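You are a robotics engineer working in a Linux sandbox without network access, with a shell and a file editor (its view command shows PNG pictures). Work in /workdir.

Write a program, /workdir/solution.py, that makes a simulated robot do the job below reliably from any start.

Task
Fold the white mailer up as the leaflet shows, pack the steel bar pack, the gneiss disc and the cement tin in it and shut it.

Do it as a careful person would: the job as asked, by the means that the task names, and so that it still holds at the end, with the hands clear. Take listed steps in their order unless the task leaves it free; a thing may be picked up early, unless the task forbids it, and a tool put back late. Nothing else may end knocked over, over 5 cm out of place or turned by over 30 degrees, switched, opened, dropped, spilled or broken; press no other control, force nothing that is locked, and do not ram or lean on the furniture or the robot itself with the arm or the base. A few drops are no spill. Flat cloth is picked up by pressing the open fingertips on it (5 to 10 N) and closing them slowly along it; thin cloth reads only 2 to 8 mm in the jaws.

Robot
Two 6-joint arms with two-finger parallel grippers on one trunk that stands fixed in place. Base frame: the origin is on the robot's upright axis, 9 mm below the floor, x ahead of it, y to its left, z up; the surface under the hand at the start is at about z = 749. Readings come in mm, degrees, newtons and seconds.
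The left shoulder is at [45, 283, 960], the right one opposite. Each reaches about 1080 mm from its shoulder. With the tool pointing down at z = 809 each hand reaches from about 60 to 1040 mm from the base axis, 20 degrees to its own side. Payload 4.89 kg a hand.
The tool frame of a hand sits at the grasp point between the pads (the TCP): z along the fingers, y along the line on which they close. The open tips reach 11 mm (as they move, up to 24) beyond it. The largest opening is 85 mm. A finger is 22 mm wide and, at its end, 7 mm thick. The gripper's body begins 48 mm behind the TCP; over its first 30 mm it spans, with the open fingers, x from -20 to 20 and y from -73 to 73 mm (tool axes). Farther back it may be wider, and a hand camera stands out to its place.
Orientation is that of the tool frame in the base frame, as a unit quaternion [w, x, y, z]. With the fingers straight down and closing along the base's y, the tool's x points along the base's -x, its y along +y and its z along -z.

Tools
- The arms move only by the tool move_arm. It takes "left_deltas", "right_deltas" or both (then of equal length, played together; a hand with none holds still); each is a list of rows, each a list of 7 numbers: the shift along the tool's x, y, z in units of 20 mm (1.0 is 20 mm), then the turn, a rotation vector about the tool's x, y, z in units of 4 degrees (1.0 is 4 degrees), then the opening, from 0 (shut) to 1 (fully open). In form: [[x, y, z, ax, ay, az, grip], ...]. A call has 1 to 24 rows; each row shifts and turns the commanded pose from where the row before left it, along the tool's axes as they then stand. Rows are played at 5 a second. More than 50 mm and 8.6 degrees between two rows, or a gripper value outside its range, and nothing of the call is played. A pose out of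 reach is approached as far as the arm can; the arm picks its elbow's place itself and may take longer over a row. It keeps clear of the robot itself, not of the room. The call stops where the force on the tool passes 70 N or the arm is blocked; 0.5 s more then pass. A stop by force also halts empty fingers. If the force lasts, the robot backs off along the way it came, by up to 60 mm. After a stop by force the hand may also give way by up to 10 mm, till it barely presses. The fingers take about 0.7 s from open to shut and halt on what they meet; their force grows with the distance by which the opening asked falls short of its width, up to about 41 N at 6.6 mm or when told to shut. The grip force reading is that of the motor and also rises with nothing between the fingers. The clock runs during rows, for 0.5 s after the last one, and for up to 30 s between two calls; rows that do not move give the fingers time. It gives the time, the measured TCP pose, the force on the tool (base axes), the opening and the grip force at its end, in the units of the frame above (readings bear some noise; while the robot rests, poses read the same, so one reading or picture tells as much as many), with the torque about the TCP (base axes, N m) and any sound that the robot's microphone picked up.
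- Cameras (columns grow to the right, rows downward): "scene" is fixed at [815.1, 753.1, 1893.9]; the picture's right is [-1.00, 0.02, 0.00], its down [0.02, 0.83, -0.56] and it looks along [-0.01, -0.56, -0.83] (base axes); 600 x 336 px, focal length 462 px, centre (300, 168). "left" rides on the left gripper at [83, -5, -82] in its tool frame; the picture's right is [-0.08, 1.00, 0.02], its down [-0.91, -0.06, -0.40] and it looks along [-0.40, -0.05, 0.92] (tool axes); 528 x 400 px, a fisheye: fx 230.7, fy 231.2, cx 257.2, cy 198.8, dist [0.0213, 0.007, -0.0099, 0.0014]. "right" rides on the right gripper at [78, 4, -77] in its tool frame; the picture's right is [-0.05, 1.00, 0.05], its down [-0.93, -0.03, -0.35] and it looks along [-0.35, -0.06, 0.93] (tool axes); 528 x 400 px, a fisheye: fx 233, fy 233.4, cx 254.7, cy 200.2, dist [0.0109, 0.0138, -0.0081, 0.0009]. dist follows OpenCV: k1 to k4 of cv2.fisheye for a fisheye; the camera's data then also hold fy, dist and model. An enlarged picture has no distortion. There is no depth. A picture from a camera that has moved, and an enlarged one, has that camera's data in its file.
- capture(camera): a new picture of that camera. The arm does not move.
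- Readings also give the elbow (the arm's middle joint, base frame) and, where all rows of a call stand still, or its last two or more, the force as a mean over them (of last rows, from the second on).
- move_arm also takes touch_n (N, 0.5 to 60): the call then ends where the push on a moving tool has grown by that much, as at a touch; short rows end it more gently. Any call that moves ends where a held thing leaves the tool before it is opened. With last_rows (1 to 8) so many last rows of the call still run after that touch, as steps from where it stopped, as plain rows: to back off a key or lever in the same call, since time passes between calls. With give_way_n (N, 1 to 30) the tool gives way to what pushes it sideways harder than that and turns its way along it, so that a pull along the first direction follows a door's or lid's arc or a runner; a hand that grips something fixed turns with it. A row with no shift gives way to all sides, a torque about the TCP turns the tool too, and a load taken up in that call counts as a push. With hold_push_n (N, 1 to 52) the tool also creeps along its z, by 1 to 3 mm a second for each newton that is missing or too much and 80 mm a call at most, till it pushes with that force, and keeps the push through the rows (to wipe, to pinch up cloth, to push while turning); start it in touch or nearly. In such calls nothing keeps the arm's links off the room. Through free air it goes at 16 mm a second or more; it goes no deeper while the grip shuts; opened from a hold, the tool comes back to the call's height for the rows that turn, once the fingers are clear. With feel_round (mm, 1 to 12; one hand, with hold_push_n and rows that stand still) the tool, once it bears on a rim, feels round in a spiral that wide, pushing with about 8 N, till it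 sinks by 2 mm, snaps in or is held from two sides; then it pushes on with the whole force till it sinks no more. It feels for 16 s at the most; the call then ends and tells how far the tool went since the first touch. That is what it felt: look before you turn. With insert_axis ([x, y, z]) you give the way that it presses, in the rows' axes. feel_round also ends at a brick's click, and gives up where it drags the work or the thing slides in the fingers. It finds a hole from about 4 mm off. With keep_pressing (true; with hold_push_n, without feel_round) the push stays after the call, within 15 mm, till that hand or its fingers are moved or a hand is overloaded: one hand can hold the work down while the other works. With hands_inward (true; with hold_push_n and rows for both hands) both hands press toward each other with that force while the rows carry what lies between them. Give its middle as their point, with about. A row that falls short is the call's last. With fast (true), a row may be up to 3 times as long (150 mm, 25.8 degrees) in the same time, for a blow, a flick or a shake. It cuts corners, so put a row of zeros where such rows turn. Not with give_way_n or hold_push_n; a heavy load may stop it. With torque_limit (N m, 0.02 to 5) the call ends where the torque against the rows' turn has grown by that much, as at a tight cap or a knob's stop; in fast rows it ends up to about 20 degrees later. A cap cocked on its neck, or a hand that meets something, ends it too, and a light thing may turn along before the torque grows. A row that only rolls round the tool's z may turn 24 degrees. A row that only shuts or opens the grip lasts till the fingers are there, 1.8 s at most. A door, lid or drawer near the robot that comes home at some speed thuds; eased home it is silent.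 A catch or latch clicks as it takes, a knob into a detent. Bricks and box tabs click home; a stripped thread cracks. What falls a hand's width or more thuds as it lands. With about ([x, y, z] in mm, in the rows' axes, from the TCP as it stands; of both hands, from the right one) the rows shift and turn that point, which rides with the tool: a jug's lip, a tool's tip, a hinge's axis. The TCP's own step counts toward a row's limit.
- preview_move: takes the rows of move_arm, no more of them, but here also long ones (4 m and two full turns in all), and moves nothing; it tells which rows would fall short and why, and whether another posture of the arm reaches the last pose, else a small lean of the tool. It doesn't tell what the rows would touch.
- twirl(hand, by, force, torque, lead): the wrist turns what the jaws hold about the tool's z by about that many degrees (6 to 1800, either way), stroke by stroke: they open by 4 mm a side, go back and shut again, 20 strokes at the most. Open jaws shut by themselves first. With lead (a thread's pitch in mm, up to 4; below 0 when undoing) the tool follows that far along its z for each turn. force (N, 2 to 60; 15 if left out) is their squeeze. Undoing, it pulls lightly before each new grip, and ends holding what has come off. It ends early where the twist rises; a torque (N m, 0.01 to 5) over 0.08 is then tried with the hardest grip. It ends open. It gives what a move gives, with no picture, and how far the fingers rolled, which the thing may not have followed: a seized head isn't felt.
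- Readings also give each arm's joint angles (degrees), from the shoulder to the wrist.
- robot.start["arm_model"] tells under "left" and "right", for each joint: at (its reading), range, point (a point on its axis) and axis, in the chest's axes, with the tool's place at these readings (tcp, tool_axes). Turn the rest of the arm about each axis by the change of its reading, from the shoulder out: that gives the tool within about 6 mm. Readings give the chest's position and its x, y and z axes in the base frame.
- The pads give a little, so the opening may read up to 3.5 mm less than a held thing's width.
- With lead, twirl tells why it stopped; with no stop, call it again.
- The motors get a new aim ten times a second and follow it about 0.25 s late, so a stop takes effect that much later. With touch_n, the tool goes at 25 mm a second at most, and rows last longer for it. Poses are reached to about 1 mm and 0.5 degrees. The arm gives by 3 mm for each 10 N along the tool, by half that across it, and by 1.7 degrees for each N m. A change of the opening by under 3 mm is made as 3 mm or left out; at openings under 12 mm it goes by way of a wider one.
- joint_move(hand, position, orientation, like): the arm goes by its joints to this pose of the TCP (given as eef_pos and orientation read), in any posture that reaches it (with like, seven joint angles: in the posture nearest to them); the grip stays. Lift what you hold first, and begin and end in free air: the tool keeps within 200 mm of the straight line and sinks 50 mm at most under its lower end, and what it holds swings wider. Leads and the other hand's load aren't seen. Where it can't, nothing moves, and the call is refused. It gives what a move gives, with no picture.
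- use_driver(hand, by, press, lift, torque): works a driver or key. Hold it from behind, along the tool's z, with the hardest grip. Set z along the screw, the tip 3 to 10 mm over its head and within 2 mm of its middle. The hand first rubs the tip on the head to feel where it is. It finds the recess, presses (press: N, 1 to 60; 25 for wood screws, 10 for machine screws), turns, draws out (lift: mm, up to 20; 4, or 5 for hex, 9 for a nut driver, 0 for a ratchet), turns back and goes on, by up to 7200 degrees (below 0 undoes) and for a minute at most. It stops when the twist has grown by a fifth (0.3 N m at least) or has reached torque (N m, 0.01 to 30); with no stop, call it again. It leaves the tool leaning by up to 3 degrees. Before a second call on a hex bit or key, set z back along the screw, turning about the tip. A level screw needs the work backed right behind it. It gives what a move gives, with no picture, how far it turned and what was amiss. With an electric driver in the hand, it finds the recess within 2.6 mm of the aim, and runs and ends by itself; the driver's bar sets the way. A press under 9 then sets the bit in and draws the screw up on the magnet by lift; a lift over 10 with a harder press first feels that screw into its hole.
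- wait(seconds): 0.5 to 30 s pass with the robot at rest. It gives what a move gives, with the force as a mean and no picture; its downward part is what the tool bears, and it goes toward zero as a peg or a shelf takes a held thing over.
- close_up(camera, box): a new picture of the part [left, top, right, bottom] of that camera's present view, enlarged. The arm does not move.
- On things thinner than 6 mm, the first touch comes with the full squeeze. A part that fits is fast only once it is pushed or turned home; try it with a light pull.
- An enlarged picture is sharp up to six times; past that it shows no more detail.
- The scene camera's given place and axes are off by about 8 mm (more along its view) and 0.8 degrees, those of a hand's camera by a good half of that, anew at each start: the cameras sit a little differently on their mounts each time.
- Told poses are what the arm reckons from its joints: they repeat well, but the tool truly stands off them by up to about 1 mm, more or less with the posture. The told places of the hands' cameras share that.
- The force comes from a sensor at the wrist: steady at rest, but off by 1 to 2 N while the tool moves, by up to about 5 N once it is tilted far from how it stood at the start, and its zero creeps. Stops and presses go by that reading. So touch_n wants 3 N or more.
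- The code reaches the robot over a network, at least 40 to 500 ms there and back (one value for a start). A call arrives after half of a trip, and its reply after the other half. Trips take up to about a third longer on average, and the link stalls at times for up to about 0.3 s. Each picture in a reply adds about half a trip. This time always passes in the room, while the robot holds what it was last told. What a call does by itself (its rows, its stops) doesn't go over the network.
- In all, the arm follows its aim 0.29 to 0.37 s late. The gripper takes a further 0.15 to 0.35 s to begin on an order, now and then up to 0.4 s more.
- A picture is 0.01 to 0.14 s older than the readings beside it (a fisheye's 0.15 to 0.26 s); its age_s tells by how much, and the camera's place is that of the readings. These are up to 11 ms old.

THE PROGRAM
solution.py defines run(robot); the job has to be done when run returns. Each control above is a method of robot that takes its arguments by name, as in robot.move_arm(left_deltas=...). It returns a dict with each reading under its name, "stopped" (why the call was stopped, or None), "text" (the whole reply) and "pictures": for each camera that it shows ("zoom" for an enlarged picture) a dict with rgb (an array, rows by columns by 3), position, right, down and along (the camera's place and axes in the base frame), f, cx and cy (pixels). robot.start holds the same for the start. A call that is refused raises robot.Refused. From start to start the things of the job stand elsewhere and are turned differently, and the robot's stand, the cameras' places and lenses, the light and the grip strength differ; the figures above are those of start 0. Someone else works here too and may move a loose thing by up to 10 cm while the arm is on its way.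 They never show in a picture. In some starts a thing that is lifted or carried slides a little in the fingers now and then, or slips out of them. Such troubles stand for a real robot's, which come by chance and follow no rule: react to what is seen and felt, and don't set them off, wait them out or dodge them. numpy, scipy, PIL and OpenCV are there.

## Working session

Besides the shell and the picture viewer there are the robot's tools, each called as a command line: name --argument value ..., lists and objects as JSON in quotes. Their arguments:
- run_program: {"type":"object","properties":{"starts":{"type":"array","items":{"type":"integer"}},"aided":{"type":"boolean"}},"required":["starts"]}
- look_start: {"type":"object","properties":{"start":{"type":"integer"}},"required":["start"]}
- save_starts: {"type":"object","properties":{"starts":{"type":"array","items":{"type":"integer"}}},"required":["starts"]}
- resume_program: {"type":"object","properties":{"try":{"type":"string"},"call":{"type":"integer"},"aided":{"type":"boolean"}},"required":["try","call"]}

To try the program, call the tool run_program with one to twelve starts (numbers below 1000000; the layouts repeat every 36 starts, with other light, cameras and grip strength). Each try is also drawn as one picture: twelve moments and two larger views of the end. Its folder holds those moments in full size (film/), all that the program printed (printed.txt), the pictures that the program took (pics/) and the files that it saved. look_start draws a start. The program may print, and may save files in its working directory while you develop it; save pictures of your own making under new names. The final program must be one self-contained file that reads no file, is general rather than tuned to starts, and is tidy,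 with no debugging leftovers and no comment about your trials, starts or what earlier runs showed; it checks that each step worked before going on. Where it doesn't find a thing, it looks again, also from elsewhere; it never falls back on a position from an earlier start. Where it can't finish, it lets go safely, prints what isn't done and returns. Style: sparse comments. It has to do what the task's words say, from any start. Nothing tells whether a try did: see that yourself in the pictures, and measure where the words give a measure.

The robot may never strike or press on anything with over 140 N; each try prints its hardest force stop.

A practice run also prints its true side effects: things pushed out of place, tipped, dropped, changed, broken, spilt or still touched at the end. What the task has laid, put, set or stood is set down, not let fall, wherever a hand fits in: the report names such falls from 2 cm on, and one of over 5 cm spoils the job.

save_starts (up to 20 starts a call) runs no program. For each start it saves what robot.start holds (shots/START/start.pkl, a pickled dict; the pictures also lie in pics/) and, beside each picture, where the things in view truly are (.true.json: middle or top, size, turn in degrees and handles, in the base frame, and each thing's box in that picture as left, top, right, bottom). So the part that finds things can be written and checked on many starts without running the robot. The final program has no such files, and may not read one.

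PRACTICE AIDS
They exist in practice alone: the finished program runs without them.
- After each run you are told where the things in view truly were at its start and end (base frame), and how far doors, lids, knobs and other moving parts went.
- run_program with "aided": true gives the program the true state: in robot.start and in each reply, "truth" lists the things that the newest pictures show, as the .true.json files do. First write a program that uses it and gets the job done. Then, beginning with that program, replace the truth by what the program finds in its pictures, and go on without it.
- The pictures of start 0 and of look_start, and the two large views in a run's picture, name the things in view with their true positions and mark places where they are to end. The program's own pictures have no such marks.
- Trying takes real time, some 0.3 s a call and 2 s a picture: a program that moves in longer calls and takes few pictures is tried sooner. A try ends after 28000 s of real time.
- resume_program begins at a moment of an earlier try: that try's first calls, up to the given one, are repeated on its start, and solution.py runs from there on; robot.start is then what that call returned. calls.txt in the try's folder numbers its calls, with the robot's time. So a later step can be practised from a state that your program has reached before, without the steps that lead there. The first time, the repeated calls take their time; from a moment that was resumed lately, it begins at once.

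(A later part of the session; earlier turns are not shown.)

```bash
cd /workdir && cat src/32_table.py src/38_slide.py src/40_job.py
```

```text
def flat_blank_distances():
    """Distances from the flat blank, on a grid of 1 mm with the box frame's origin in its middle."""
    outside_blank = np.ones((1001, 1001), np.uint8)
    for panel in PANELS.values():
        cv2.fillPoly(outside_blank, [np.int32(np.round(panel[3])) + 500], 0)
    return cv2.distanceTransform(outside_blank, cv2.DIST_L2, 5)


BLANK_DISTANCES = flat_blank_distances()


def off_blank(blank, points):
    at = np.clip(np.round(apply(np.linalg.inv(blank), points)).astype(int) + 500, 0, 1000)
    return BLANK_DISTANCES[at[..., 1], at[..., 0]]


def seen_mean(layers):
    """The mean over those views that see a cell; 0 where none does."""
    return np.nansum(layers, 0) / np.maximum(np.isfinite(layers).sum(0), 1)


class Table:
    """Its frame lies at the right end of the near edge, with x along that edge and y away from the robot."""

    STEP = 5.0

    def __init__(self, views, blank):
        centre = apply(blank, BLANK_MIDDLE)
        cells = grid(frame(centre), (-950, 950), (-950, 950), self.STEP)
        beside = np.where(off_blank(blank, cells) > 8, 1, np.nan)
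        slopes = []
        for view in views:
            slope = np.stack(np.gradient(blurred(greenness(view.colours(cells)) * beside, 1.5))[::-1], -1)
            slopes.append(slope / (np.linalg.norm(slope, axis=-1, keepdims=True) + 0.01))
        offsets, field = (cells - centre)[..., :2].reshape(-1, 2), seen_mean(slopes).reshape(-1, 2)
        strong = np.linalg.norm(field, axis=1) > 0.25
        offsets, field = offsets[strong], field[strong]

        def border(inward, farthest):
            normal = vec(cos(inward), sin(inward))
            votes = np.histogram(-offsets @ normal, np.arange(30, farthest, self.STEP), weights=(field @ normal) ** 3)[0]
            votes = ndimage.gaussian_filter1d(votes, 1.5)
            return votes.max(), 30 + self.STEP * (votes.argmax() + 0.5), inward
        _, depth, inward = max(border(a, 500) for a in np.arange(-70, 30, 0.5))
        right, left = (border(inward + a, 900)[1] for a in (90, -90))
        self.frame, self.length = flat_frame(*centre, inward - 90) @ frame((right, -depth, 0)), right + left
        self.cells = grid(self.frame, (-self.length, 0), (0, 900), self.STEP)
        self.room = self.room_from_obstacles(views, blank)

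    def room_from_obstacles(self, views, blank):
        """Each cell's distance from the leaflet and from whatever else is large and is not the table's top."""
        beside = off_blank(blank, self.cells) > 12
        bare = []
        for view in views:
            rgb = view.colours(self.cells)
            green, light = blurred(greenness(rgb), 2), blurred(brightness(rgb), 2)
            sample = beside & np.isfinite(green) & (np.arange(len(green)) * self.STEP < 450)[:, None]
            if sample.sum() > 500:
                plain = (green > np.median(green[sample]) - 0.04) & (light < np.median(light[sample]) + 0.35)
                bare.append(np.where(np.isfinite(green), plain, np.nan))
        taken = ndimage.binary_opening(beside & (seen_mean(bare) < 0.3), np.ones((21, 21)))
        return ndimage.distance_transform_edt(~taken) * self.STEP

    def local(self, points):
        return apply(np.linalg.inv(self.frame), points)

    def refine_edge(self, views, blank):
        u = self.local(blank[:3, 3])[0] + np.arange(-420, 420, 7.0)
        edge = np.array([[(x, 0, 0), -Y] for x in u[u < -20]])
        edge = edge[off_blank(blank, apply(self.frame, edge[:, 0])) > 14]
        above = [view for view in views if self.local(view.told[:3, 3])[1] > 0]
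        self.frame, agreed = settle(above, self.frame, edge, (25, 10, 5), feature=greenness, least=0.02)
        return agreed


# ---------------------------------------------------------------- the things to pack

PACK, DISC, TIN = "steel bar pack", "gneiss disc", "cement tin"
TINTS = {PACK: (-1, 0, 1), TIN: (1, -1, 0), DISC: (0.7, -1, 0.3)}
LEAST_CONTRAST = {PACK: 0.12, TIN: 0.15, DISC: 0.02}
THING_HEIGHT = 18.0


class Thing:
    """Its frame lies under its middle, with x along its longer side."""

    def __init__(self, name, place, length, width):
        self.name, self.place, self.length, self.width = name, place, length, width

    @property
    def middle(self):
        return self.place[:3, 3]

    def span(self, camera):
        return self.length if camera % 180 == 90 else self.width

    def grasp(self, camera, lean):
        """The hand's pose in the thing's frame, leaning toward its camera about the line on which it closes."""
        toward = vec(cos(camera), sin(camera))
        height = 2.5 + 11 * abs(sin(lean))
        return hand_pose((*(height - 10) * sin(lean) * toward, height), lean * toward, camera, self.span(camera))


def likeness(name, view, cells, blank):
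    """How much of the thing's colour the cells show. The grey disc is not sought on the card or the other things."""
    rgb = view.colours(cells)
    level = tint(rgb, *TINTS[name])
    if name == DISC:
        for other in (PACK, TIN):
            colour = tint(rgb, *TINTS[other])
            vivid = colour > np.nanmedian(np.r_[colour.ravel(), 0]) + 0.4
            if vivid.any():
                level[ndimage.distance_transform_edt(~vivid) * np.linalg.norm(cells[0, 1] - cells[0, 0]) < 14] = np.nan
        if blank is not None:
            level[off_blank(blank, view.cast(cells, blank[2, 3])) < 7] = np.nan
    return level


def spot_thing(name, views, cells, others, blank=None):
    """The cells, clear of the other things, around which the thing's colour stands out; the best first."""
    step = np.linalg.norm(cells[0, 1] - cells[0, 0])
    radius, label = int((60 if name == PACK else 48) / step), int(13 / step) * 2 + 1
    ring = cv2.circle(np.zeros((2 * radius + 1,) * 2, np.uint8), (radius, radius), radius, 1)
    total, weights = 0, 0.3
    for view in views:
        level = blurred(likeness(name, view, cells + THING_HEIGHT / 2 * Z, blank), 3 / step)
        seen = cv2.GaussianBlur(np.float32(np.isfinite(level)), (0, 0), 14 / step) > 0.7
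        filled = cv2.morphologyEx(np.nan_to_num(level, nan=-9), cv2.MORPH_CLOSE, np.ones((label, label))) + 0 * level
        around = cv2.dilate(np.float32(np.where(seen, np.nan_to_num(blurred(filled, 6 / step), nan=-9), -9)), ring)
        score = np.where(seen & (around > -9), blurred(filled, 12 / step) - around, np.nan)
        weight = np.isfinite(score) * (500 / np.linalg.norm(cells - view.told[:3, 3], axis=-1)) ** 3
        total, weights = total + np.nan_to_num(score) * weight, weights + weight
    score = total / weights
    for other in others:
        score[np.linalg.norm(cells - other.middle, axis=-1) < 42] = 0
    peaks = (score > LEAST_CONTRAST[name]) & (score == ndimage.maximum_filter(score, 2 * radius))
    log("   spot", name, np.sort(score[peaks])[::-1][:3].round(2).tolist())
    return cells[peaks][np.argsort(-score[peaks])][:3]


def measure_thing(name, view, middle, blank=None):
    """Fits the thing's shape to its silhouette near a point. Gives None unless it fits."""
    cells = grid(frame(middle + THING_HEIGHT / 2 * Z), (-66, 67), (-66, 67), 1.5)
    level = blurred(likeness(name, view, cells, blank), 1)
    radii = np.linalg.norm((cells - middle)[..., :2], axis=-1)
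    seen = np.isfinite(level)
    if seen[radii < 28].mean() < 0.75 or not seen[radii > 48].any():
        return None
    low, high = np.median(level[seen & (radii > 48)]), np.percentile(level[seen & (radii < 24)], 70)
    cover = np.clip((level[seen] - low) / max(high - low, 0.02) * 2 - 0.5, 0, 1)
    layers = np.array([view.cast(cells[seen], middle[2] + z) - middle for z in np.linspace(0, THING_HEIGHT, 4)])[..., :2]

    def silhouette(p):
        x, y, yaw, length, width = p
        offsets = (layers - (x, y)) @ turn(Z, yaw)[:2, :2]
        if name == PACK:
            return (abs(offsets) - (length / 2, width / 2)).max(-1).min(0)
        return np.linalg.norm(offsets, axis=-1).min(0) - width / 2

    usual = vec(70, 45) if name == PACK else vec(53, 53)
    near = (cells - middle)[seen][(cover > 0.5) & (radii[seen] < 48), :2]
    p = np.r_[0, 0, bearing(np.linalg.eigh(near.T @ near)[1][:, 1]), usual]
    for softness in (3, 1):
        p = least_squares(lambda q: np.r_[0.5 - 0.5 * np.tanh(silhouette(q) / softness) - cover, (q[3:] - usual) * softness ** 2 / 4],
                          p, max_nfev=20).x
    distance = silhouette(p)
    inner, outer = cover[(distance > -6) & (distance < -1.5)], cover[(distance > 2) & (distance < 7)]
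    if not (inner.size and outer.size) or inner.mean() - outer.mean() < 0.45 or abs(p[3:] / usual - 1).max() > 0.25:
        return None
    return Thing(name, flat_frame(*(middle + vec(*p[:2], 0)), p[2] * (name == PACK)), p[3 if name == PACK else 4], p[4])


def find_thing(name, views, cells, others, blank=None):
    for middle in spot_thing(name, views, cells, others, blank):
        for view in sorted(views, key=lambda v: np.linalg.norm(v.told[:3, 3] - middle)):
            thing = measure_thing(name, view, middle, blank)
            if thing:
                return thing
    return None


# ---------------------------------------------------------------- sliding the flat blank

# The inner corners on the blank's right, each as two edges: a point and the outward normal.
NOOKS = {
    "wing": [((115, 121.2), (0.069, 0.998)), ((110, 136), (0.573, -0.819))],
    "front": [((156.3, -80), (1, 0)), ((160, -63), (0, -1))],
    "back": [((156.3, 80), (1, 0)), ((160, 63), (0, 1))],
    "flap": [((86.5, 260), (1, 0)), ((118, 229.3), (0.329, 0.944))],
}
CAGES = [(("wing", 1), ("wing", -1))] + [(("front", s), (other, -s)) for other in ("wing", "flap", "back") for s in HAND]
FINGERTIP = np.stack(np.meshgrid(np.linspace(-11, 11, 23), np.linspace(-PAD, PAD, 15), (0, -1.5, -3)), -1).reshape(-1, 3)


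def seat(side, blank, nook, gap):
    """The pose with the shut fingers on the table in a nook, a gap from both its edges; None if out of reach."""
    points, normals = np.moveaxis(np.array(NOOKS[nook[0]]) * (nook[1], 1), 1, 0)
    edges = (points * normals).sum(1)
    pose = reaching(side, apply(blank, (*np.linalg.solve(normals, edges + 16), 5)))
    if pose is None:
        return None
    tip = (FINGERTIP + tip_length(0) * Z) @ (blank[:3, :3].T @ pose[:3, :3]).T
    foot = tip[tip[:, 2] <= tip[:, 2].min() + CARD, :2]
    origin = np.linalg.solve(normals, edges + gap - (foot @ normals.T).min(0))
    return frame(apply(blank, (*origin, -tip[:, 2].min())), pose[:3, :3])


def route_between(start, goal):
    """The blank's frames on its way: it is slid to just behind the goal, turned there and slid on."""
    first = np.linalg.inv(goal) @ start
    yaw = bearing(first[:3, 0])
    turning = BLANK_MIDDLE + min(abs(yaw), 35) * Y
    stations = np.array([[*apply(first, BLANK_MIDDLE), yaw], [*turning, yaw], [*turning, 0], [*BLANK_MIDDLE, 0]])
    steps = [stations[:1]]
    for a, b in zip(stations, stations[1:]):
        steps.append(np.linspace(a, b, int(np.linalg.norm((b - a) * (1, 1, 1, 3)) / 15) + 2)[1:])
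    return [goal @ flat_frame(*step) @ frame(-BLANK_MIDDLE) for step in np.concatenate(steps)]


def choose_cage(route):
    """A nook for each hand, such that both can go farthest along the route, and how far that is."""
    def possible(blank, nooks):
        right, left = (seat(side, blank, nooks[side], 0) for side in HAND)
        return right is not None and left is not None and left[1, 3] - right[1, 3] > 110
    best = ({}, 0)
    for nooks in [dict(zip(HAND, cage[::order])) for cage in CAGES for order in (1, -1)]:
        count = next((i for i, blank in enumerate(route) if not possible(blank, nooks)), len(route))
        if count > best[1]:
            best = (nooks, count)
        if count == len(route):
            break
    return best


def choose_push(blank, goal):
    """For a blank that only the left hand reaches: a nook from which to push it through its middle, and its way."""
    options = []
    for nook in [(name, s) for name in NOOKS for s in HAND]:
        pose = seat(-1, blank, nook, 0)
        if pose is not None:
            way = unit((apply(blank, BLANK_MIDDLE) - apply(pose, tip_length(0) * Z)) * (1, 1, 0))
            route = [frame(distance * way) @ blank for distance in range(0, 91, 15)]
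            if all(seat(-1, step, nook, 0) is not None for step in route):
                options.append((way @ (apply(goal, BLANK_MIDDLE) - apply(blank, BLANK_MIDDLE)), {-1: nook}, route))
    if not options:
        raise Failed("the blank is out of reach")
    return max(options, key=lambda option: option[0])[1:]


# ---------------------------------------------------------------- the job

OVERHANG_Y = -80.0
PACKING_LEAN = 15
STRADDLE = 70
LOOKOUTS = [{-1: ((-600, 170), -90), 1: ((-200, 300), -90)},
            {-1: ((-760, 130), -20), 1: ((-360, 170), -10)},
            {-1: ((-520, 130), -160), 1: ((-280, 250), 50)}]


def outward(side):
    """The bearing in the box frame that keeps a hand's camera on its own side."""
    return 90 - 90 * side


class Job:
    def __init__(self, robot):
        self.robot, self.arms = robot, Arms(robot)
        self.mounts = {side: np.zeros(6) for side in HAND}
        self.box, self.table, self.things = None, None, {}
        self.flat = True

    def at(self, *args, **kwargs):
        return self.box @ hand_pose(*args, **kwargs)

    def local(self, point):
        return apply(np.linalg.inv(self.box), point)

    def go(self, side, *path, **options):
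        return self.arms.move({side: list(path)}, **options)

    def nudged(self, side, *shift):
        return self.arms.shifted(side, self.box[:3, :3] @ vec(*shift))

    def aside(self, side):
        return self.at((side * 220, -70, 170), (side * 15, 0))

    def view(self, reading, side):
        return View(reading["pictures"][HAND[side]], side, self.mounts[side], self.arms.pose(side), self.arms.width(side))

    def look(self, *sides):
        self.arms.wait(0.5)
        return [self.view(self.robot.capture(camera=HAND[side]), side) for side in sides or HAND]

    # ------------------------------------------------------------ looking round

    def lookout(self, side, number=0, shift=(0, 0)):
        spot, camera = LOOKOUTS[number][side]
        tip, home = apply(self.table.frame, (*np.add(spot, shift), 290)), vec(500, -side * 200, self.box[2, 3] + 290)
        poses = [reaching(side, point, bearing(self.table.frame[:3, 0]) + camera) for point in np.linspace(tip, home, 8)]
        return next(pose for pose in poses if pose is not None)

    def look_round(self, shift=(0, 0)):
        views = []
        for number in reversed(range(len(LOOKOUTS))):
            self.arms.move({side: [self.lookout(side, number, shift)] for side in HAND}, opening=0)
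            views += self.look()
        return views

    def find_blank(self, views, around, reach):
        outline = outline_of(PANELS)
        blank = search_outline(views, outline, around, reach, range(0, 360, 4))
        return blank if max(settle([view], blank, outline, (20, 8, 4))[1] for view in views) > 0.5 else None

    def survey(self):
        """Finds the blank, the table and the things, feels the table's height and calibrates the cameras."""
        views, around = [self.view(self.robot.start, side) for side in HAND], flat_frame(680, 200, 745, 0)
        for x in (600, 700, None):
            self.box = self.find_blank(views, around, 450)
            if self.box is not None:
                break
            if x is None:
                raise Failed("the flat mailer was not found")
            self.arms.move({side: [hand_pose((x, 100 - side * 200, 1050), (-15, 0), 180)] for side in HAND}, opening=0)
            views = self.look()
        self.box = calibrate(views, self.box, 8)
        self.table = Table(views, self.box)
        views += self.look_round()
        self.map_table(views, 8)
        self.box[2, 3] = self.feel_table()
        self.map_table(views, 0.3)

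    def map_table(self, views, height_spread):
        self.box = calibrate(views, self.box, height_spread)
        self.table = Table(views, self.box)
        self.table.refine_edge(views, self.box)
        self.things = {}
        for name in TINTS:
            self.seek(name, views)

    def others(self, name):
        return [thing for thing in self.things.values() if thing.name != name]

    def seek(self, name, views):
        """Finds a thing anywhere on the table, from more places if these views do not show it."""
        for shift in ((-70, 60), (90, -50), None):
            thing = find_thing(name, views, self.table.cells[:135], self.others(name), self.box if self.flat else None)
            if thing:
                self.things[name] = thing
                return thing
            if shift:
                views = self.look_round(shift)
        raise Failed(f"the {name} was not found")

    def feel_table(self):
        cells = grid(self.table.frame, (-300, -59), (60, 400), 20).reshape(-1, 3)
        room = np.minimum.reduce([off_blank(self.box, cells)] + [np.linalg.norm(cells - t.middle, axis=1) - 40 for t in self.things.values()])
        spot = cells[np.argmax(np.minimum(room, 90) - np.linalg.norm(self.table.local(cells) - (-200, 150, 0), axis=1) / 10)]
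        self.go(1, reaching(1, spot + 30 * Z))
        if not self.go(1, self.arms.shifted(1, -55 * Z), speed=12, touch_n=5):
            raise Failed("the table was not felt where it was seen")
        height = self.arms.tip(1)[2]
        self.go(1, self.lookout(1))
        return height

    # ------------------------------------------------------------ making room and placing the blank

    def work_place(self):
        """On the table's edge, which the front wall overhangs, where both arms reach best."""
        table = self.table.frame
        along = (10 - apply(table, (0, -OVERHANG_Y, 0))[1]) / table[1, 0]
        return table @ frame((min(along, -190), -OVERHANG_Y, 0))

    def clearance(self, points):
        """How far the points are from where the blank and the hands will pass."""
        goal = self.work_place()
        x, y, _ = np.moveaxis(apply(np.linalg.inv(goal), points), -1, 0)
        zones = [np.maximum(abs(x) - 300, y - 170), np.maximum(abs(x - 60) - 240, y - 390)]
        return np.minimum.reduce(zones + [off_blank(blank, points) - min(2 * i, 25) for i, blank in enumerate(route_between(self.box, goal))])

    def free_spots(self, thing):
        """Where a thing may wait, the nearest places first."""
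        cells, room = self.table.cells[::4, ::4].reshape(-1, 3), self.table.room[::4, ::4].ravel()
        u, v, _ = self.table.local(cells).T
        free = (room > 85) & (u < -55) & (u > 55 - self.table.length) & (v > 55) & (self.clearance(cells) > 50)
        for other in self.others(thing.name):
            free &= np.linalg.norm(cells - other.middle, axis=1) > 105
        return cells[free][np.argsort(np.linalg.norm(cells[free] - thing.middle, axis=1))]

    def make_room(self):
        for _ in range(8):
            in_the_way = [thing for thing in self.things.values() if self.clearance(thing.middle) < thing.width / 2 + 8]
            if not in_the_way:
                return
            self.park(max(in_the_way, key=lambda thing: self.table.local(thing.middle)[1]).name)
        raise Failed("the things could not be moved out of the blank's way")

    def find_box(self, views, panels):
        """Brings the box frame up to date from those panels that lie flat. Returns how far it has moved."""
        outline, before = outline_of(panels), self.box
        self.box, agreed = settle(views, before, outline)
        if agreed < 0.75:
            found = settle(views, search_outline(views, outline, before, 150, range(-45, 46, 3), 4.0), outline)
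            self.box, agreed = max((self.box, agreed), found, key=lambda fit: fit[1])
        log("   box agreed", round(agreed, 2))
        if agreed < 0.5:
            raise Failed("the mailer was lost from sight")
        corners = lifted([(-150, 0), (150, 0)], 0)
        return np.linalg.norm(apply(self.box, corners) - apply(before, corners), axis=1).max()

    def slide(self, nooks, route):
        """Sets the shut fingers down in nooks of the blank's outline and takes it along the route."""
        arms = self.arms

        def seats(blanks, gap, height):
            return {s: [frame(height[s] * Z) @ seat(s, blank, nooks[s], gap) for blank in blanks] for s in nooks}

        def backed_off(distance):
            return {s: [arms.aim[s] @ frame(-distance * Z)] for s in nooks}
        above = seats(route[:1], 7, dict.fromkeys(nooks, 8))
        arms.move({s: [path[0] @ frame(-110 * Z)] for s, path in above.items()}, opening=0)
        if self.find_box(self.look(), PANELS) > 3:
            return
        arms.move(above)
        height = {}
        for s in nooks:
            self.go(s, arms.shifted(s, -11 * Z), speed=10, touch_n=4)
            height[s] = max(arms.pose(s)[2, 3] - above[s][0][2, 3] + 8, -0.5)
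        self.trace("down")
        if max(height.values()) < 2.2:
            arms.move(seats(route[:1], 0.7, height), speed=40)
            arms.move(seats(route, 0.7, height), speed=90)
            self.box = route[-1]
            self.trace("slid")
            arms.move(seats(route[-1:], 4, dict.fromkeys(nooks, 6)), speed=40)
        arms.move(backed_off(170))
        self.find_box(self.look(), PANELS)

    def study_blank(self):
        """Looks at the blank and the table's edge from close by, and calibrates the cameras on it anew."""
        views = []
        for x, y, camera in ((150, 150, 35), (170, 120, -90)):
            poses = {s: [self.at((s * x, y, 170), (s * 5, -12), 90 - s * (90 - camera + (40 if s < 0 < camera else 0)))] for s in HAND}
            self.arms.move(poses, opening=0)
            views += self.look()
        self.find_box(views[2:], PANELS)
        self.box = calibrate(views, self.box, 0.1)
        if self.table.refine_edge(views, self.box) < 0.3:
            raise Failed("the table's edge was not found")

    def place_blank(self):
        def placed(tolerance):
            off = np.linalg.inv(self.work_place()) @ self.box
            return max(abs(off[0, 3]) / 8, abs(off[1, 3]), abs(bearing(off[:3, 0])) * 2) < tolerance
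        for _ in range(14):
            if placed(15):
                self.study_blank()
                self.trace("studied")
                if placed(4):
                    return
            self.make_room()
            route = route_between(self.box, self.work_place())
            nooks, count = choose_cage(route)
            log("   cage", nooks, count, len(route))
            self.slide(*((nooks, route[:count]) if count > min(3, len(route) - 1) else choose_push(self.box, self.work_place())))
        raise Failed("the blank could not be brought to the table's edge")
```

```bash
cd /workdir && cat src/45_carry.py src/50_fold.py src/60_pack.py src/70_lid.py
```

```text
    # ------------------------------------------------------------ carrying things

    def grasp_merit(self, side, thing, place, camera, lean):
        """Above 0 where the arm reaches this grasp of the thing at that place and the fingers have room."""
        pose = place @ thing.grasp(camera, lean)
        room = joint_room(side, np.array([pose, pose @ frame(-100 * Z), frame(30 * Z) @ pose])).min()
        reach = thing.span(camera) / 2 + 16
        fingers = apply(pose, [(0, -reach, 15), (0, reach, 15)])
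        gaps = [np.linalg.norm(fingers - other.middle, axis=1).min() - other.length / 2 - 12 for other in self.others(thing.name)]
        merit = min(room, 20, *gaps)
        if merit > 0 and self.flat and off_blank(self.box, fingers).min() < 14:
            merit /= 4
        return merit / (1 + abs(lean) / 30 + abs(lean_and_roll(pose)[2]) / 120 + (thing.span(camera) - thing.width) / 10)

    def grasps(self, thing, leans):
        cameras = range(0, 360, 15) if thing.name != PACK else range(0, 360, 90 if thing.length < 75 and len(leans) > 1 else 180)
        options = [(self.grasp_merit(side, thing, thing.place, camera, lean), side, camera, lean)
                   for side in HAND for camera in cameras for lean in leans]
        own = np.sign(apply(np.linalg.inv(self.box), thing.middle)[0] if not self.flat else
                      self.table.local(thing.middle)[0] - self.table.local(apply(self.box, BLANK_MIDDLE))[0])
        return [option[1:] for option in sorted(options, key=lambda o: (o[1] == own, o[0]), reverse=True) if option[0] > 0]

    def parking_plan(self, thing):
        """A hand, a grasp and a free place from which the thing can later be taken for packing."""
        spots = self.free_spots(thing)
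        for side, camera, lean in self.grasps(thing, (0, 15, -15, 24, -28, -40))[:12]:
            roll = lean_and_roll(thing.place @ thing.grasp(camera, lean))[2]
            for spot in spots[np.linalg.norm(spots[:, :2] - (60, -420 * side), axis=1) < 960][:60]:
                for spin in (0, 25, -25, 50, -50, 75, -75):
                    place = flat_frame(*spot, bearing(thing.place[:3, 0]) + spin)
                    later = max(self.grasp_merit(side, thing, place, c, PACKING_LEAN) for c in range(0, 360, 180 if thing.name == PACK else 45))
                    if abs(roll + spin) < 175 and later > 3 and self.grasp_merit(side, thing, place, camera, lean) > 0:
                        return side, camera, lean, place
        raise Failed(f"there is no way to move the {thing.name} aside")

    def pick(self, name, side, camera, lean):
        """Looks at the thing from close by and lifts it. Gives False if it has moved or was missed."""
        arms, expected = self.arms, self.things[name]
        grasp = expected.place @ expected.grasp(camera, lean)
        self.go(side, grasp @ frame(-100 * Z), opening=FULL_OPENING)
        cells = grid(frame(expected.middle), (-180, 181), (-180, 181), 3.0)
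        thing = find_thing(name, self.look(side), cells, self.others(name), self.box if self.flat else None)
        if thing is None:
            self.withdraw()
            self.seek(name, self.look())
            return False
        spin = wrap(2 * (bearing(thing.place[:3, 0]) - bearing(expected.place[:3, 0]))) / 2 * (name == PACK)
        thing.place = flat_frame(*thing.middle, bearing(expected.place[:3, 0]) + spin)
        self.things[name] = thing
        self.trace_thing(thing)
        if np.linalg.norm(thing.middle - expected.middle) > 15 or abs(spin) > 12:
            return False
        grasp, span = thing.place @ thing.grasp(camera, lean), thing.span(camera)
        if self.flat and off_blank(self.box, thing.middle) < span / 2 + 25:
            grasp = frame(1.5 * Z) @ grasp
        self.go(side, grasp @ frame(-28 * Z), opening=min(FULL_OPENING, span + 18), speed=120)
        if not self.go(side, grasp, touch_n=12) and abs(arms.grip(side, 0) - span) < 9:
            setattr(thing, "length" if camera % 180 == 90 and name == PACK else "width", arms.width(side) + 0.5)
            arms.carrying = True
            self.go(side, arms.shifted(side, 30 * Z), speed=100)
            return True
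        arms.grip(side, FULL_OPENING)
        self.go(side, grasp @ frame(-100 * Z))
        return False

    def set_down(self, side, pose, room):
        arms = self.arms
        self.go(side, frame(8 * Z) @ pose, speed=100)
        if arms.width(side) < 30:
            raise Slipped("it slipped from the fingers")
        self.go(side, frame(-4 * Z) @ pose, speed=12, touch_n=8)
        self.trace("set down")
        arms.carrying = False
        arms.grip(side, min(FULL_OPENING, arms.width(side) + room))

    def recover(self, name, side):
        """Finds a thing again that has slipped from the fingers."""
        arms = self.arms
        arms.carrying = False
        below = vec(*arms.tip(side)[:2], self.box[2, 3])
        self.go(side, arms.aim[side] @ frame(-80 * Z))
        arms.grip(side, FULL_OPENING)
        cells = grid(frame(below), (-200, 201), (-200, 201), 3.0)
        self.things[name] = find_thing(name, self.look(side), cells, self.others(name), self.box if self.flat else None)
        if self.things[name] is None:
            del self.things[name]
            self.withdraw()
            self.seek(name, self.look())

    def withdraw(self):
        self.arms.move({side: [self.lookout(side) if self.flat else self.aside(side)] for side in HAND})

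    def park(self, name):
        side, camera, lean, place = self.parking_plan(self.things[name])
        log("   park", name, side, camera, lean, self.table.local(place[:3, 3]))
        try:
            if self.pick(name, side, camera, lean):
                pose = place @ self.things[name].grasp(camera, lean)
                self.go(side, frame(30 * Z) @ pose)
                self.set_down(side, pose, 18)
                self.things[name].place = place
                self.go(side, pose @ frame(-100 * Z))
        except Slipped:
            self.recover(name, side)

    # ------------------------------------------------------------ folding the tray

    def raise_back(self):
        """Tips the blank over the table's edge to get a finger under the lid, then bends the back wall over."""
        arms = self.arms
        hold = dict(lean=(0, -50), opening=FULL_OPENING, corner=(11, 0))

        def push(angle, r, x, lean, below=0):
            return self.at(outside("back", {"back": angle}, x, HALF_DEPTH + r) + below * vec(0, sin(angle), -cos(angle)), lean, np.interp(angle, (20, 80), (25, 0)))
        self.go(-1, self.at((0, -120, 90), **hold), self.at((0, -110, 15), **hold), opening=FULL_OPENING)
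        self.go(1, self.at((140, 280, 110), (30, 10), 10), self.at((110, 285, 24), (42, 20), 25), opening=0)
        self.go(-1, self.at((0, -110, -7), **hold), speed=25)
        self.trace("tipped",1)
        self.go(1, self.at((68, 264, 24), (42, 20), 25), speed=100)
        self.trace("under")
        self.go(-1, self.at((0, -108, 25), **hold), self.at((0, -36, 35), **hold), self.at((0, -36, 6), **hold), speed=70)
        self.trace("resting")
        arms.press(-1, 35)
        self.trace("pressed",1)
        path = [push(a, 203 - a / 6, 68, (42, 20), 30 - a / 4) for a in range(20, 100, 10)]
        self.go(1, *path, speed=130)
        self.trace("upright",1)
        path = [push(105, 170, 50, (30, 25), 7), push(114, 110, 25, (15, 25), 7), push(114, 52, 5, (5, 25), 7), push(128, 52, 0, (0, 18), 6), push(142, 50, 0, (0, 10), 3), push(152, 48, 0, (0, 5), 3)]
        self.go(1, *path, speed=130)
        self.trace("pushed")
        arms.wait(6)
        self.trace("held",1)
        self.go(1, push(120, 52, 0, (0, 25), 7), self.at((0, 100, 70), (0, 35), 0), self.at((60, 170, 110), (0, 30), 0),
                self.at((240, 150, 170), (15, 10), -45), self.aside(1))
        self.trace("back done",1)
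        arms.let_up(-1)
        self.go(-1, self.nudged(-1, 0, -20, 50), self.aside(-1))

    def raise_front(self, side):
        arms = self.arms
        hold = dict(lean=(-side * 22, 0), corner=(0, side * PAD))
        def push(angle, r, overlap=0):
            point = outside("front", {"front": angle}, side * 35, -HALF_DEPTH - r)
            return self.at(point, (side * 10, -35), corner=(-11, 0)) @ frame(overlap * Z)
        arms.move({-side: [self.at((-side * 70, 0, 110), **hold), self.at((-side * 35, 14, 30), **hold), self.at((-side * 35, 14, 6), **hold)],
                   side: [self.at((side * 60, -170, 80), (0, -35)), push(-5, 85, 9), push(-5, 62, 9)]}, opening=0)
        arms.press(-side, 35)
        path = [push(a, 60, 9) for a in range(0, 55, 10)] + [push(a, 50) for a in np.linspace(60, 152, 9)]
        self.go(side, *path, speed=90)
        self.trace("pushed")
        arms.wait(6)
        self.trace("held",1)
        self.go(side, push(110, 52), push(70, 62), self.at((side * 60, -130, 110), (0, -25)), self.aside(side))
        self.trace("front done")

    def hold_floor(self, side):
        hold = dict(lean=(side * 25, 0), corner=(0, -side * PAD))
        self.go(side, self.at((side * 75, -5, 110), **hold), self.at((side * 35, 0, 25), **hold), self.at((side * 35, 0, 6), **hold), opening=0)
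        self.arms.press(side, 30)

    def fold_ear(self, side, end):
        """Sweeps the front (end -1) or back (end 1) ear well past square, so that it springs back to nearly square."""
        def sweep(angle, r=42):
            x = EAR_X + r * cos(angle) + 13 * sin(angle)
            y = HALF_DEPTH + 2 - r * sin(angle) + 13 * cos(angle)
            lean = np.interp(angle, (20, 100), (45 if end > 0 else 20, 20))
            return self.at((side * x, end * y, 20), (side * lean, np.interp(angle, (60, 120), (0, -8 if end > 0 else 0))))
        start = sweep(-30, 85)
        self.go(side, frame(90 * Z) @ sweep(-15, 120), start)
        self.go(side, *[sweep(a) for a in np.linspace(-35, 163, 12)], speed=90)
        self.trace("ear")
        self.arms.wait(3)
        self.go(side, sweep(110), sweep(75), frame(25 * Z) @ sweep(55, 65), self.at((side * 190, 0, 110), (side * 25, 0)))
        self.trace("ear done")

    def pinch_front(self, side):
        """Takes the front wall between the fingers, upright, and returns the hand's pose in the box frame."""
        def pinch(y, z):
            return hand_pose((side * 50, y, z), (side * 25, 0), 90 - 90 * side)
        self.go(side, self.box @ pinch(-70, 110), self.box @ pinch(-68, 41), opening=45)
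        self.go(side, self.box @ pinch(-66, 41), opening=16, rest=2)
        self.go(side, self.box @ pinch(-HALF_DEPTH, 41), opening=0, rest=2)
        return pinch(-HALF_DEPTH, 41)

    def roll_side(self, side, shift=0):
        arms, s = self.arms, side
        outer = ("outer", s)
        held = self.pinch_front(-s)
        self.trace("pinched")
        self.box = self.box @ frame(shift * Y)
        self.go(-s, self.box @ held, speed=100)
        self.trace("shifted")
        self.go(-s, self.box @ frame((34 if s < 0 else 20) * Z, turn(Y, -s * 5)) @ held, speed=80)
        self.trace("lifted",1)

        def push(angle, r, lean):
            point = outside(outer, {outer: angle}, s * (SIDE_X + r), 0)
            return self.at(point, (s * lean, 0), corner=(0, s * 13)) @ frame(25 * Z)
        self.go(s, self.at((s * 262, 0, 110), (s * 20, 0)), push(14, 155, 30), push(15, 131, 30), opening=0)
        self.trace("under")
        self.go(-s, self.box @ held, speed=80)
        self.trace("lowered")
        self.go(s, *[push(a, 130, np.interp(a, (20, 80), (30, 15))) for a in range(20, 81, 10)], speed=120)
        self.trace("raised",1)
        wide = 52

        def finger(x, z, lean=0):
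            return self.at((s * x, 0, z), (-s * lean, -3), opening=wide, corner=(0, s * wide / 2))

        def rolled(angle):
            r, lean = (np.interp(angle, (90, 155), ends) for ends in ((41, 52), (0, 10)))
            point = outside(("inner", s), {outer: 90, ("top", s): angle / 2, ("inner", s): angle / 2}, s * (INNER_X + r), 0)
            return finger(s * point[0], point[2], lean)
        arms.grip(s, wide)
        self.go(s, finger(112, 112), finger(88, 108), finger(68, 92), rolled(90), speed=70)
        self.trace("level",1)
        if s < 0:
            arms.grip(1, 40)
            self.go(1, self.nudged(1, 30, 0, 70), self.at((215, 20, 150), (35, 0), 0), self.at((200, 130, 135), (45, 0), 0), self.at((130, 130, 130), (45, 0), 0), opening=0)
            self.go(1, self.at((130, 70, 135), (45, 0), 0), speed=80)
            self.trace("upright",1)
        self.go(s, *map(rolled, (105, 120, 135, 148)), speed=60)
        self.trace("rolled")
        self.go(s, self.at((s * 95, 0, 18), (-s * 10, -3), opening=30), opening=34, rest=2)
        self.trace("near")
        arms.grip(s, 0)
        self.trace("shut")
        self.go(s, self.at((s * 100, 0, 20), (0, -3), opening=10), speed=5)
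        self.trace("righted")
        arms.heard = ""
        for lean in (8, 11, 14):
            self.go(s, self.at((s * 104, 0, 59), (-s * lean, -3), opening=10, corner=(0, -s * (5 + 18 * sin(lean)))) @ frame(37 * Z), speed=10)
            self.trace("lean")
            if "click" in arms.heard:
                break
        arms.grip(s, 30)
        self.go(s, self.at((s * 100, 0, 85), (0, -3)))
        arms.grip(s, 0)
        self.go(s, self.at((s * 99, 0, 56), (0, -3)), speed=50)
        self.trace("tamp")
        self.go(s, self.at((s * 100, 0, 100), (0, -3)), self.aside(s))

    # ------------------------------------------------------------ packing

    def berth(self, thing):
        """Where in the tray a thing goes, clear of the wings, the flap and the fingers that bring the next."""
        half = thing.width / 2
        return {PACK: (half - 81, 4), DISC: (84 - half, half - 48), TIN: (16, 55 - half)}[thing.name]

    def put_in(self, name, side, camera):
        if not self.pick(name, side, camera, PACKING_LEAN):
            return False
        thing = self.things[name]
        x, y = self.berth(thing)
        entry = np.clip(x, -28, 28)

        def over(x, y, z):
            return self.box @ flat_frame(x, y, z, -90) @ thing.grasp(0, PACKING_LEAN)
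        start = self.local(thing.middle)
        detour = [self.nudged(side, side * 250 - start[0], 0, 0)] if side * start[0] < 250 and start[1] > 0 else []
        self.go(side, *detour, over(side * 250, -10, 30), over(side * 175, -10, 78), over(entry, -10, 78), over(entry, y, 55))
        self.set_down(side, over(entry, y, CARD), 8)
        self.go(side, over(entry, y, 30), speed=100)
        if entry != x:
            way = np.sign(x)

            def pusher(x, z):
                return self.at((x - way * (thing.width / 2 + 13), y, z), (0, -PACKING_LEAN))
            self.go(side, pusher(entry - way * 5, 32), opening=0, rest=3)
            self.go(side, pusher(entry - way * 5, 9), pusher(x, 9), speed=50)
            self.trace("pushed")
            self.go(side, pusher(x - way * 6, 9), pusher(x - way * 6, 40))
        thing.place = self.box @ flat_frame(x, y, CARD, -90)
        self.go(side, self.at((entry, -10, 100), (0, -PACKING_LEAN)), self.aside(side))
        return True

    def pack(self, name):
        for _ in range(8):
            own = np.sign(self.local(self.things[name].middle)[0])
            options = [option for option in self.grasps(self.things[name], (PACKING_LEAN,)) if option[0] == own or option[0] > 0]
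            if not options:
                self.park(name)
                continue
            side, camera, _ = options[0]
            try:
                if self.put_in(name, side, camera):
                    return
            except Slipped:
                self.recover(name, side)
        raise Failed(f"the {name} could not be packed")

    # ------------------------------------------------------------ the lid

    def pinch_flap(self, side):
        def pinch(z):
            return self.at((side * 40, HALF_DEPTH, 214), (side * 25, 0), outward(side)) @ frame(-z * Z)
        self.go(side, self.at((side * 200, -20, 260), (side * 25, 0), outward(side) - side * 30), pinch(60), pinch(0), opening=45)
        self.go(side, pinch(0), opening=16, rest=2)
        self.arms.grip(side, 0)
        self.trace("flap held")

    def leave_flap(self, side):
        self.arms.grip(side, 40)
        self.go(side, self.arms.aim[side] @ frame(-60 * Z), self.at((side * 200, 50, 260), (side * 20, 0), outward(side)))

    def wing_pose(self, side, angle, r=42):
        gap = np.interp(angle, (120, 170), (14, 9))
        tip = (side * (WING_X + r * cos(angle) + gap * sin(angle)), HALF_DEPTH - r * sin(angle) + gap * cos(angle), 140)
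        lean = (side * np.interp(angle, (0, 90, 170), (20, 28, 20)), np.interp(angle, (40, 100, 160), (0, -10, -35)))
        return self.at(tip, lean, outward(side))

    def fold_wing(self, side):
        def sweep(*args):
            return self.wing_pose(side, *args)
        self.go(side, frame(60 * Z) @ sweep(10, 110), sweep(-15, 95), sweep(-20), opening=0)
        self.go(side, *map(sweep, np.linspace(-10, 174, 12)), speed=90)
        self.trace("wing")
        self.arms.wait(6)
        self.go(side, sweep(140), sweep(100), sweep(70, 55), sweep(50, 110))
        self.trace("wing done", 1)

    def flap_pose(self, side, angle):
        crease, R = vec(0, HALF_DEPTH, HEIGHT + FLAP_Y - LID_Y), turn(X, angle)
        return self.box @ frame(crease - R @ crease, R) @ hand_pose((side * 40, HALF_DEPTH, 214), (side * 25, 0), outward(side))

    def fold_flap(self, side):
        self.go(side, *[self.flap_pose(side, a) for a in np.linspace(10, 88, 8)])
        self.trace("flap")
        self.arms.wait(4)
        self.go(side, *[self.flap_pose(side, a) for a in (75, 62, 50)])
        self.arms.grip(side, 40)
        self.go(side, self.arms.aim[side] @ frame(-55 * Z), self.at((side * 200, -20, 260), (side * 20, 0), outward(side)))
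        self.trace("flap done", 1)

    def rim_pose(self, side, z):
        return self.at((side * 105, 0, 66 + z), (side * 20, 0), outward(side), corner=(-4, 0))

    def hold_rim(self, side):
        self.go(side, self.box @ frame(side * 60 * X) @ np.linalg.inv(self.box) @ self.rim_pose(side, 40), self.rim_pose(side, 12), self.rim_pose(side, 3), opening=0)
        self.arms.press(side, 20)
        self.trace("rim held")

    def lid_pose(self, side, angle, gap=0):
        point = outside("lid", {"back": 90, "lid": angle}, side * 15, LID_Y + 100) + gap * vec(0, cos(angle), sin(angle))
        return self.at(point, (side * 10, np.interp(angle, (0, 40), (12, 0))), outward(side), corner=(0, side * np.interp(angle, (20, 60), (12, PAD))))

    def tuck_pose(self, side, lid, flap, r):
        """One open finger on the flap, r from its crease, and the other on the lid."""
        angles = {"back": 90, "lid": lid, "flap": flap}
        behind = np.sqrt(STRADDLE ** 2 - (r * sin(flap)) ** 2) - r * cos(flap) - CARD
        front = outside("flap", angles, side * 15, FLAP_Y + r)
        rear = outside("lid", angles, side * 15, FLAP_Y - behind)
        return self.at(front, (0, -bearing((rear - front)[1:])), outward(side), STRADDLE, (0, side * STRADDLE / 2))

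    def shut_lid(self, side):
        arms = self.arms
        self.go(side, self.at((side * 190, 100, 215), (side * 10, 5), outward(side)), frame(25 * Z) @ self.lid_pose(side, 0, 25), self.lid_pose(side, 0, 10), opening=0)
        self.trace("behind")
        self.go(side, *[self.lid_pose(side, a) for a in (10, 25)], speed=80)
        self.trace("lid 25", 1)
        self.go(side, *[self.lid_pose(side, a) for a in (35, 45, 55)], touch_n=8)
        self.trace("lid 55")
        self.go(side, *[self.lid_pose(side, a) for a in (65, 75, 84)], speed=80)
        self.trace("lid 84")
        arms.wait(4)
        self.go(side, *[self.lid_pose(side, a) for a in (70, 55, 40)], frame(35 * Z) @ self.lid_pose(side, 40))
        self.trace("sprung", 1)

    def tuck_flap(self, side):
        arms = self.arms

        def rear_finger(y, z):
            return self.at((side * 15, y, z), (0, 0), outward(side), STRADDLE, (0, -side * STRADDLE / 2))
        arms.grip(side, STRADDLE)
        start = self.tuck_pose(side, 47, 50, 49)
        self.go(side, frame(35 * Z) @ start, start, speed=100)
        self.trace("straddle")
        for state in ((51, 73, 45), (52, 95, 42), (53, 116, 41), (62, 116, 40), (68, 111, 39)):
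            self.go(side, self.tuck_pose(side, *state), speed=40)
            self.trace("tuck %d %d" % state[:2])
        self.go(side, rear_finger(0, 74), speed=40)
        self.trace("over")
        self.go(side, rear_finger(-35, 69), speed=40)
        self.trace("near")
        self.go(side, rear_finger(-40, 54), speed=10, touch_n=7)
        self.trace("home")
        arms.wait(5)
        self.go(side, self.nudged(side, 0, 0, 60))
        self.trace("free")
```

```bash
cd /workdir && cat src/dev.py src/exp.py src/off.py src/clr.py; ls /tmp/*.py; ls runs | tail -20
```

```text
import time, traceback
np.set_printoptions(precision=1,suppress=True,linewidth=220)
LOG=open('log.txt','w')
def log(*a): print(*a,file=LOG,flush=True)
class Spy:
    def __init__(s,robot):
        s.r=robot; s.start=robot.start; s.Refused=robot.Refused; s.T={}; s.n=0; s.see(robot.start)
    def see(s,r):
        t=r.get('truth') or []
        if isinstance(t,dict): t=t['things']
        s.live=[k['name'].replace('white mailer ','') for k in t]
        s.T.update(zip(s.live,t))
    def __getattr__(s,n):
        def f(**k):
            r=getattr(s.r,n)(**k); s.n+=1; s.see(r)
            for l in r['text'].splitlines():
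                if n in('move_arm','wait') and not l.startswith(('left','right','chest','clock')) and 'as was asked' not in l: log('      >>',s.n,l[:150])
            return r
        return f
    def box(s):
        m=s.T['white mailer']; o=vec(*m['centre'][:2],m['foot_top_z'][0]); yaw=m['yaw']
        return flat_frame(*o,yaw)
    def angles(s):
        return ' '.join('%s=%.0f'%(''.join(w[0] for w in n.split()),s.T[n]['now']) for n in sorted(s.live) if abs(s.T[n].get('now',0))>=1 and (not ONLY or any(o in n for o in ONLY)))
def zoombox(cam,p,hw):
    d=p-cam['position']; z=d@cam['along']; u=cam['cx']+cam['f']*(d@cam['right'])/z; v=cam['cy']+cam['f']*(d@cam['down'])/z; w=cam['f']*hw/z
    return [max(0,int(u-w*1.78)),max(0,int(v-w)),min(600,int(u+w*1.78)),min(336,int(v+w))]
def trace(self,tag,pic=0):
    a=self.arms; r=a.robot
    if pic and PICS:
        if not hasattr(self,'_cam'): self._cam=r.capture(camera='scene')['pictures']['scene']
        r.close_up(camera='scene',box=zoombox(self._cam,apply(self.box,(0,0,60)),150))
        if WATCH: r.capture(camera=WATCH)
    b=np.linalg.inv(self.box)@r.box()
    log('%3d %5.1f %-10s'%(r.n,a.reading['clock'],tag),*['%s%s e%.0f w%.0f F%s'%(HAND[h][0],self.local(a.tip(h)).round().astype(int),np.linalg.norm((a.pose(h)-a.aim[h])[:3,3]),a.width(h),(self.box[:3,:3].T@a.force(h)).round().astype(int)) for h in(-1,1)],
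        'box',np.r_[b[:2,3],bearing(b[:3,0]),r.T['white mailer']['tilt']].round().astype(int),r.angles())
Folder.trace=trace
WATCH=None
PICS=True
def true_thing(r,n,z):
    t=r.T[n]; return Thing(n,flat_frame(*t['centre'][:2],z,t['yaw']),*t['size'][:2])
_rows=Arms.rows
def rows(self,paths,speed):
    o=_rows(self,paths,speed)
    for s,p in o.items():
        m=joint_room(s,np.array(p)).min()
        if m<0: log('      !! room',HAND[s],round(m))
    return o
Arms.rows=rows
ONLY=()
import pickle
def run(robot):
    r=Spy(robot); a=Arms(r); out=[]
    def snap(tag,start=False):
        if not start: a.wait(0.5)
        for s in(-1,1):
            p=(r.start if start else r.capture(camera=HAND[s]))['pictures'][HAND[s]]
            out.append((tag,p,s,a.pose(s),a.width(s)))
    try:
        snap('start',True)
        a.move({-1:[hand_pose((520,380,1045),camera=180-55)],1:[hand_pose((430,-130,1045),camera=180-55)]},opening=0); snap('a')
        a.move({-1:[hand_pose((620,330,1045),camera=180+55)],1:[hand_pose((560,-130,1045),camera=180+55)]}); snap('b')
        a.move({-1:[hand_pose((640,420,1045),(-20,0),camera=180)],1:[hand_pose((560,-80,1045),(-20,0),camera=180)]}); snap('c')
        pickle.dump((out,r.T),open('views.pkl','wb'))
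    except Exception: log(traceback.format_exc())
"""offline helpers"""
import numpy as np, json, cv2, glob, pickle
def load(f):
    c=json.load(open(f[:-4]+'.json')); c={k:(np.array(v) if isinstance(v,list) else v) for k,v in c.items()}
    c['rgb']=cv2.imread(f)[:,:,::-1].copy(); return c
def project(c,P):
    d=np.asarray(P,float)-c['position']; x,y,z=d@c['right'],d@c['down'],d@c['along']
    if c.get('model')=='fisheye':
        r=np.hypot(x,y)+1e-9; t=np.arctan2(r,z); k=c['dist']; s=t*(1+k[0]*t**2+k[1]*t**4+k[2]*t**6+k[3]*t**8)/r
        s=np.where(t<1.25,s,1e3)
    else: s=1/np.maximum(z,1e-3)
    return np.stack([c['cx']+c['f']*x*s,c['cy']+c.get('fy',c['f'])*y*s],-1)
def warp(c,P):
    u=project(c,P).astype(np.float32); return cv2.remap(c['rgb'],u[...,0],u[...,1],cv2.INTER_LINEAR)
def truth(i):
    T={}
    for f in glob.glob(f'/workdir/shots/{i}/pics/*.true.json'):
        for t in json.load(open(f))['things']: T[t['name']]=t
    return T
def start(i): return pickle.load(open(f'/workdir/shots/{i}/start.pkl','rb'))
def true_box(i):
    import final
    m=truth(i)['white mailer']; return final.flat_frame(*m['centre'][:2],m['foot_top_z'][0],m['yaw'])
def start_views(i):
    import final
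    s=start(i); a=final.Arms(type('R',(),{'start':s})); return [final.View(s['pictures'][final.HAND[h]],h,np.zeros(6),a.pose(h),a.width(h)) for h in(-1,1)]
def xyyaw(T): return np.r_[T[:3,3],np.degrees(np.arctan2(T[1,0],T[0,0]))]
def saved_views(d):
    import final
    o,T=pickle.load(open(f'/workdir/runs/{d}/views.pkl','rb')); M={1:np.zeros(6),-1:np.zeros(6)}
    return [(t,final.View(p,s,M[s],H,w)) for t,p,s,H,w in o],T
def show(ims,cols,f='/workdir/pics/m.png'):
    ims=[np.uint8(np.clip(np.nan_to_num(i),0,255)) for i in ims]; ims=[np.dstack([i]*3) if i.ndim==2 else i[...,::-1] for i in ims]
    h=max(i.shape[0] for i in ims); w=max(i.shape[1] for i in ims); ims=[np.pad(i,((0,h-i.shape[0]+2),(0,w-i.shape[1]+2),(0,0))) for i in ims]
    while len(ims)%cols: ims.append(ims[0]*0)
    cv2.imwrite(f,np.vstack([np.hstack(ims[r:r+cols]) for r in range(0,len(ims),cols)]))
"""offline clearance checker"""
import sys; sys.path.insert(0,'/workdir')
from final import *
def boxpts(x,y,d,st=3):
    g=[np.linspace(a,b,max(2,int(abs(b-a)/st)+1)) for a,b in(x,y,d)]
    return np.stack(np.meshgrid(*g),-1).reshape(-1,3)
def parts(w):
    t=tip_length(w); P={}
    def add(n,p,z0): p=p.copy(); p[:,2]=z0-p[:,2]; P[n]=np.r_[P.get(n,np.zeros((0,3))),p]
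    for s in(1,-1):
        add('pad%+d'%s,boxpts((-11,11),(s*w/2,s*(w/2+7)),(0,37),2),t)
        add('bak%+d'%s,boxpts((-7.5,7.5),(s*(w/2+7),s*(w/2+13)),(6,45),2),t)
        d0=24-t
        for d in np.arange(40+d0,103,3):
            y=np.interp(d,(40+d0,50+d0,87,103),(w/2+15,w/2+31,62+w*.03,50+w*.2))
            add('link%+d'%s,boxpts((-20,20),(s*(0 if d>72 else w/2*(72-d)/(32-d0)),s*y),(d,d)),24)
    a=np.linspace(0,360,60)
    for d in np.arange(105,320,5): add('body',np.c_[42*cos(a),42*sin(a),0*a+d],24)
    add('conn',boxpts((-55,-40),(-12,12),(105,145)),24)
    add('cam',boxpts((62,102),(-20,20),(88,128)),24); add('cam',boxpts((40,70),(-10,10),(120,160)),24)
    return P
def dist(poly,q):
    poly=np.array(poly,float); a=poly; e=np.roll(poly,-1,0)-a
    r=q[:,None,:2]-a; t=np.clip((r*e).sum(-1)/(e*e).sum(-1),0,1); d=np.linalg.norm(r-t[...,None]*e,axis=-1).min(1)
    cr=((a[:,1]>q[:,None,1])!=(a[:,1]+e[:,1]>q[:,None,1]))&(q[:,None,0]<a[:,0]+e[:,0]*(q[:,None,1]-a[:,1])/(e[:,1]+1e-12))
    d=np.where(cr.sum(1)%2==1,-d,d); h=abs(q[:,2]-1.5)-1.5
    return np.where((d<0)&(h<0),d,np.hypot(np.maximum(d,0),np.maximum(h,0)))
def clear(T,w=0,angles={},tilt=None,lim=12):
    """parts nearer than lim to panels; negative = how far inside the outline it pierces"""
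    F=panel_frames(angles); out=[]
    for n,p in parts(w).items():
        p=apply(T,p)
        if p[:,2].min()<lim/2 and not n.startswith(('pad','bak')): out.append('%s/table %.0f'%(n,p[:,2].min()))
        for k,(_,_,_,poly) in PANELS.items():
            M=F[k] if tilt is None else tilt@F[k]
            q=apply(np.linalg.inv(M),p); q=q[abs(q[:,2]-1.5)<lim+2]
            if len(q):
                d=dist(poly,q).min()
                if d<lim: out.append('%s/%s %.0f'%(n,k if isinstance(k,str) else k[0]+'%+d'%k[1],d))
    return ', '.join(out)
def between(A,wa,B,wb):
    from scipy.spatial import cKDTree
    return min((cKDTree(apply(A,p)).query(apply(B,q)[::3])[0].min().round(),n,m) for n,p in parts(wa).items() for m,q in parts(wb).items())
def seesaw(a,edge=-80):
    R=turn(X,a); p=vec(0,edge,0); return frame(p-R@p,R)
def arm_points(side,T):
    m=vec(1,-side,1); z=T[:3,2]*m; wr=T[:3,3]*m-242.1*z-vec(60,420,960)
    hd=bearing(wr)+np.degrees(np.arcsin(133.9/np.hypot(*wr[:2]))); out=vec(cos(hd),sin(hd),0); ac=np.cross(Z,out); link=unit(np.cross(z,ac))
    e=wr-100*link; r,h=e@out,e[2]
    el=np.degrees(np.arccos(np.clip((r*r+h*h-425**2-392.3**2)/(2*425*392.3),-1,1)))
    sh=np.degrees(np.arctan2(r,h)-np.arctan2(392.3*sin(el),425+392.3*cos(el)))
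    E=425*(sin(sh)*out+cos(sh)*Z); w1=e+127*ac
    caps={'w3':(wr-20*z,wr+100*z,40),'w2':(e-20*link,wr,40),'w1':(w1+45*ac,e,42),'fore':(E-7*ac,w1,40),'elbow':(E-20*ac,E-150*ac,58),'upper':(-138*ac,E-138*ac,52)}
    return {k:((a+vec(60,420,960))*m,(b+vec(60,420,960))*m,r) for k,(a,b,r) in caps.items()}
def armclear(side,box,T,angles={},lim=25):
    F=panel_frames(angles); out=[]
    for n,(a,b,r) in arm_points(side,box@T).items():
        p=apply(np.linalg.inv(box),np.linspace(a,b,40))
        for k,(_,_,_,poly) in PANELS.items():
            d=max(dist(poly,apply(np.linalg.inv(F[k]),p)).min(),0)-r
            if d<lim: out.append('%s/%s %.0f'%(n,k if isinstance(k,str) else k[0]+'%+d'%k[1],d))
        if p[:,2].min()-r<lim and n[0]=='w': out.append('%s/table %.0f'%(n,p[:,2].min()-r))
    return ', '.join(out)
def armarm(box,A,B):
    P=arm_points(1,box@A); Q=arm_points(-1,box@B)
    return min((np.linalg.norm(np.linspace(a,b,30)[:,None]-np.linspace(c,d,30),axis=-1).min().round()-r-q,n,m) for n,(a,b,r) in P.items() for m,(c,d,q) in Q.items())
TRAY={'front':90,'back':90,**{(n,s):90 for n in('front ear','back ear','outer','top','inner') for s in(1,-1)}}
/tmp/a.py
/tmp/t.py
014_start0
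015_start0
016_start0
017_start0
018_start0
019_start0
020_start0
021_start0
022_start0
023_start0
024_start0
025_start0
026_start0
027_start0
028_start0
029_start0
030_start2
030_start22
030_start29
030_start33
```

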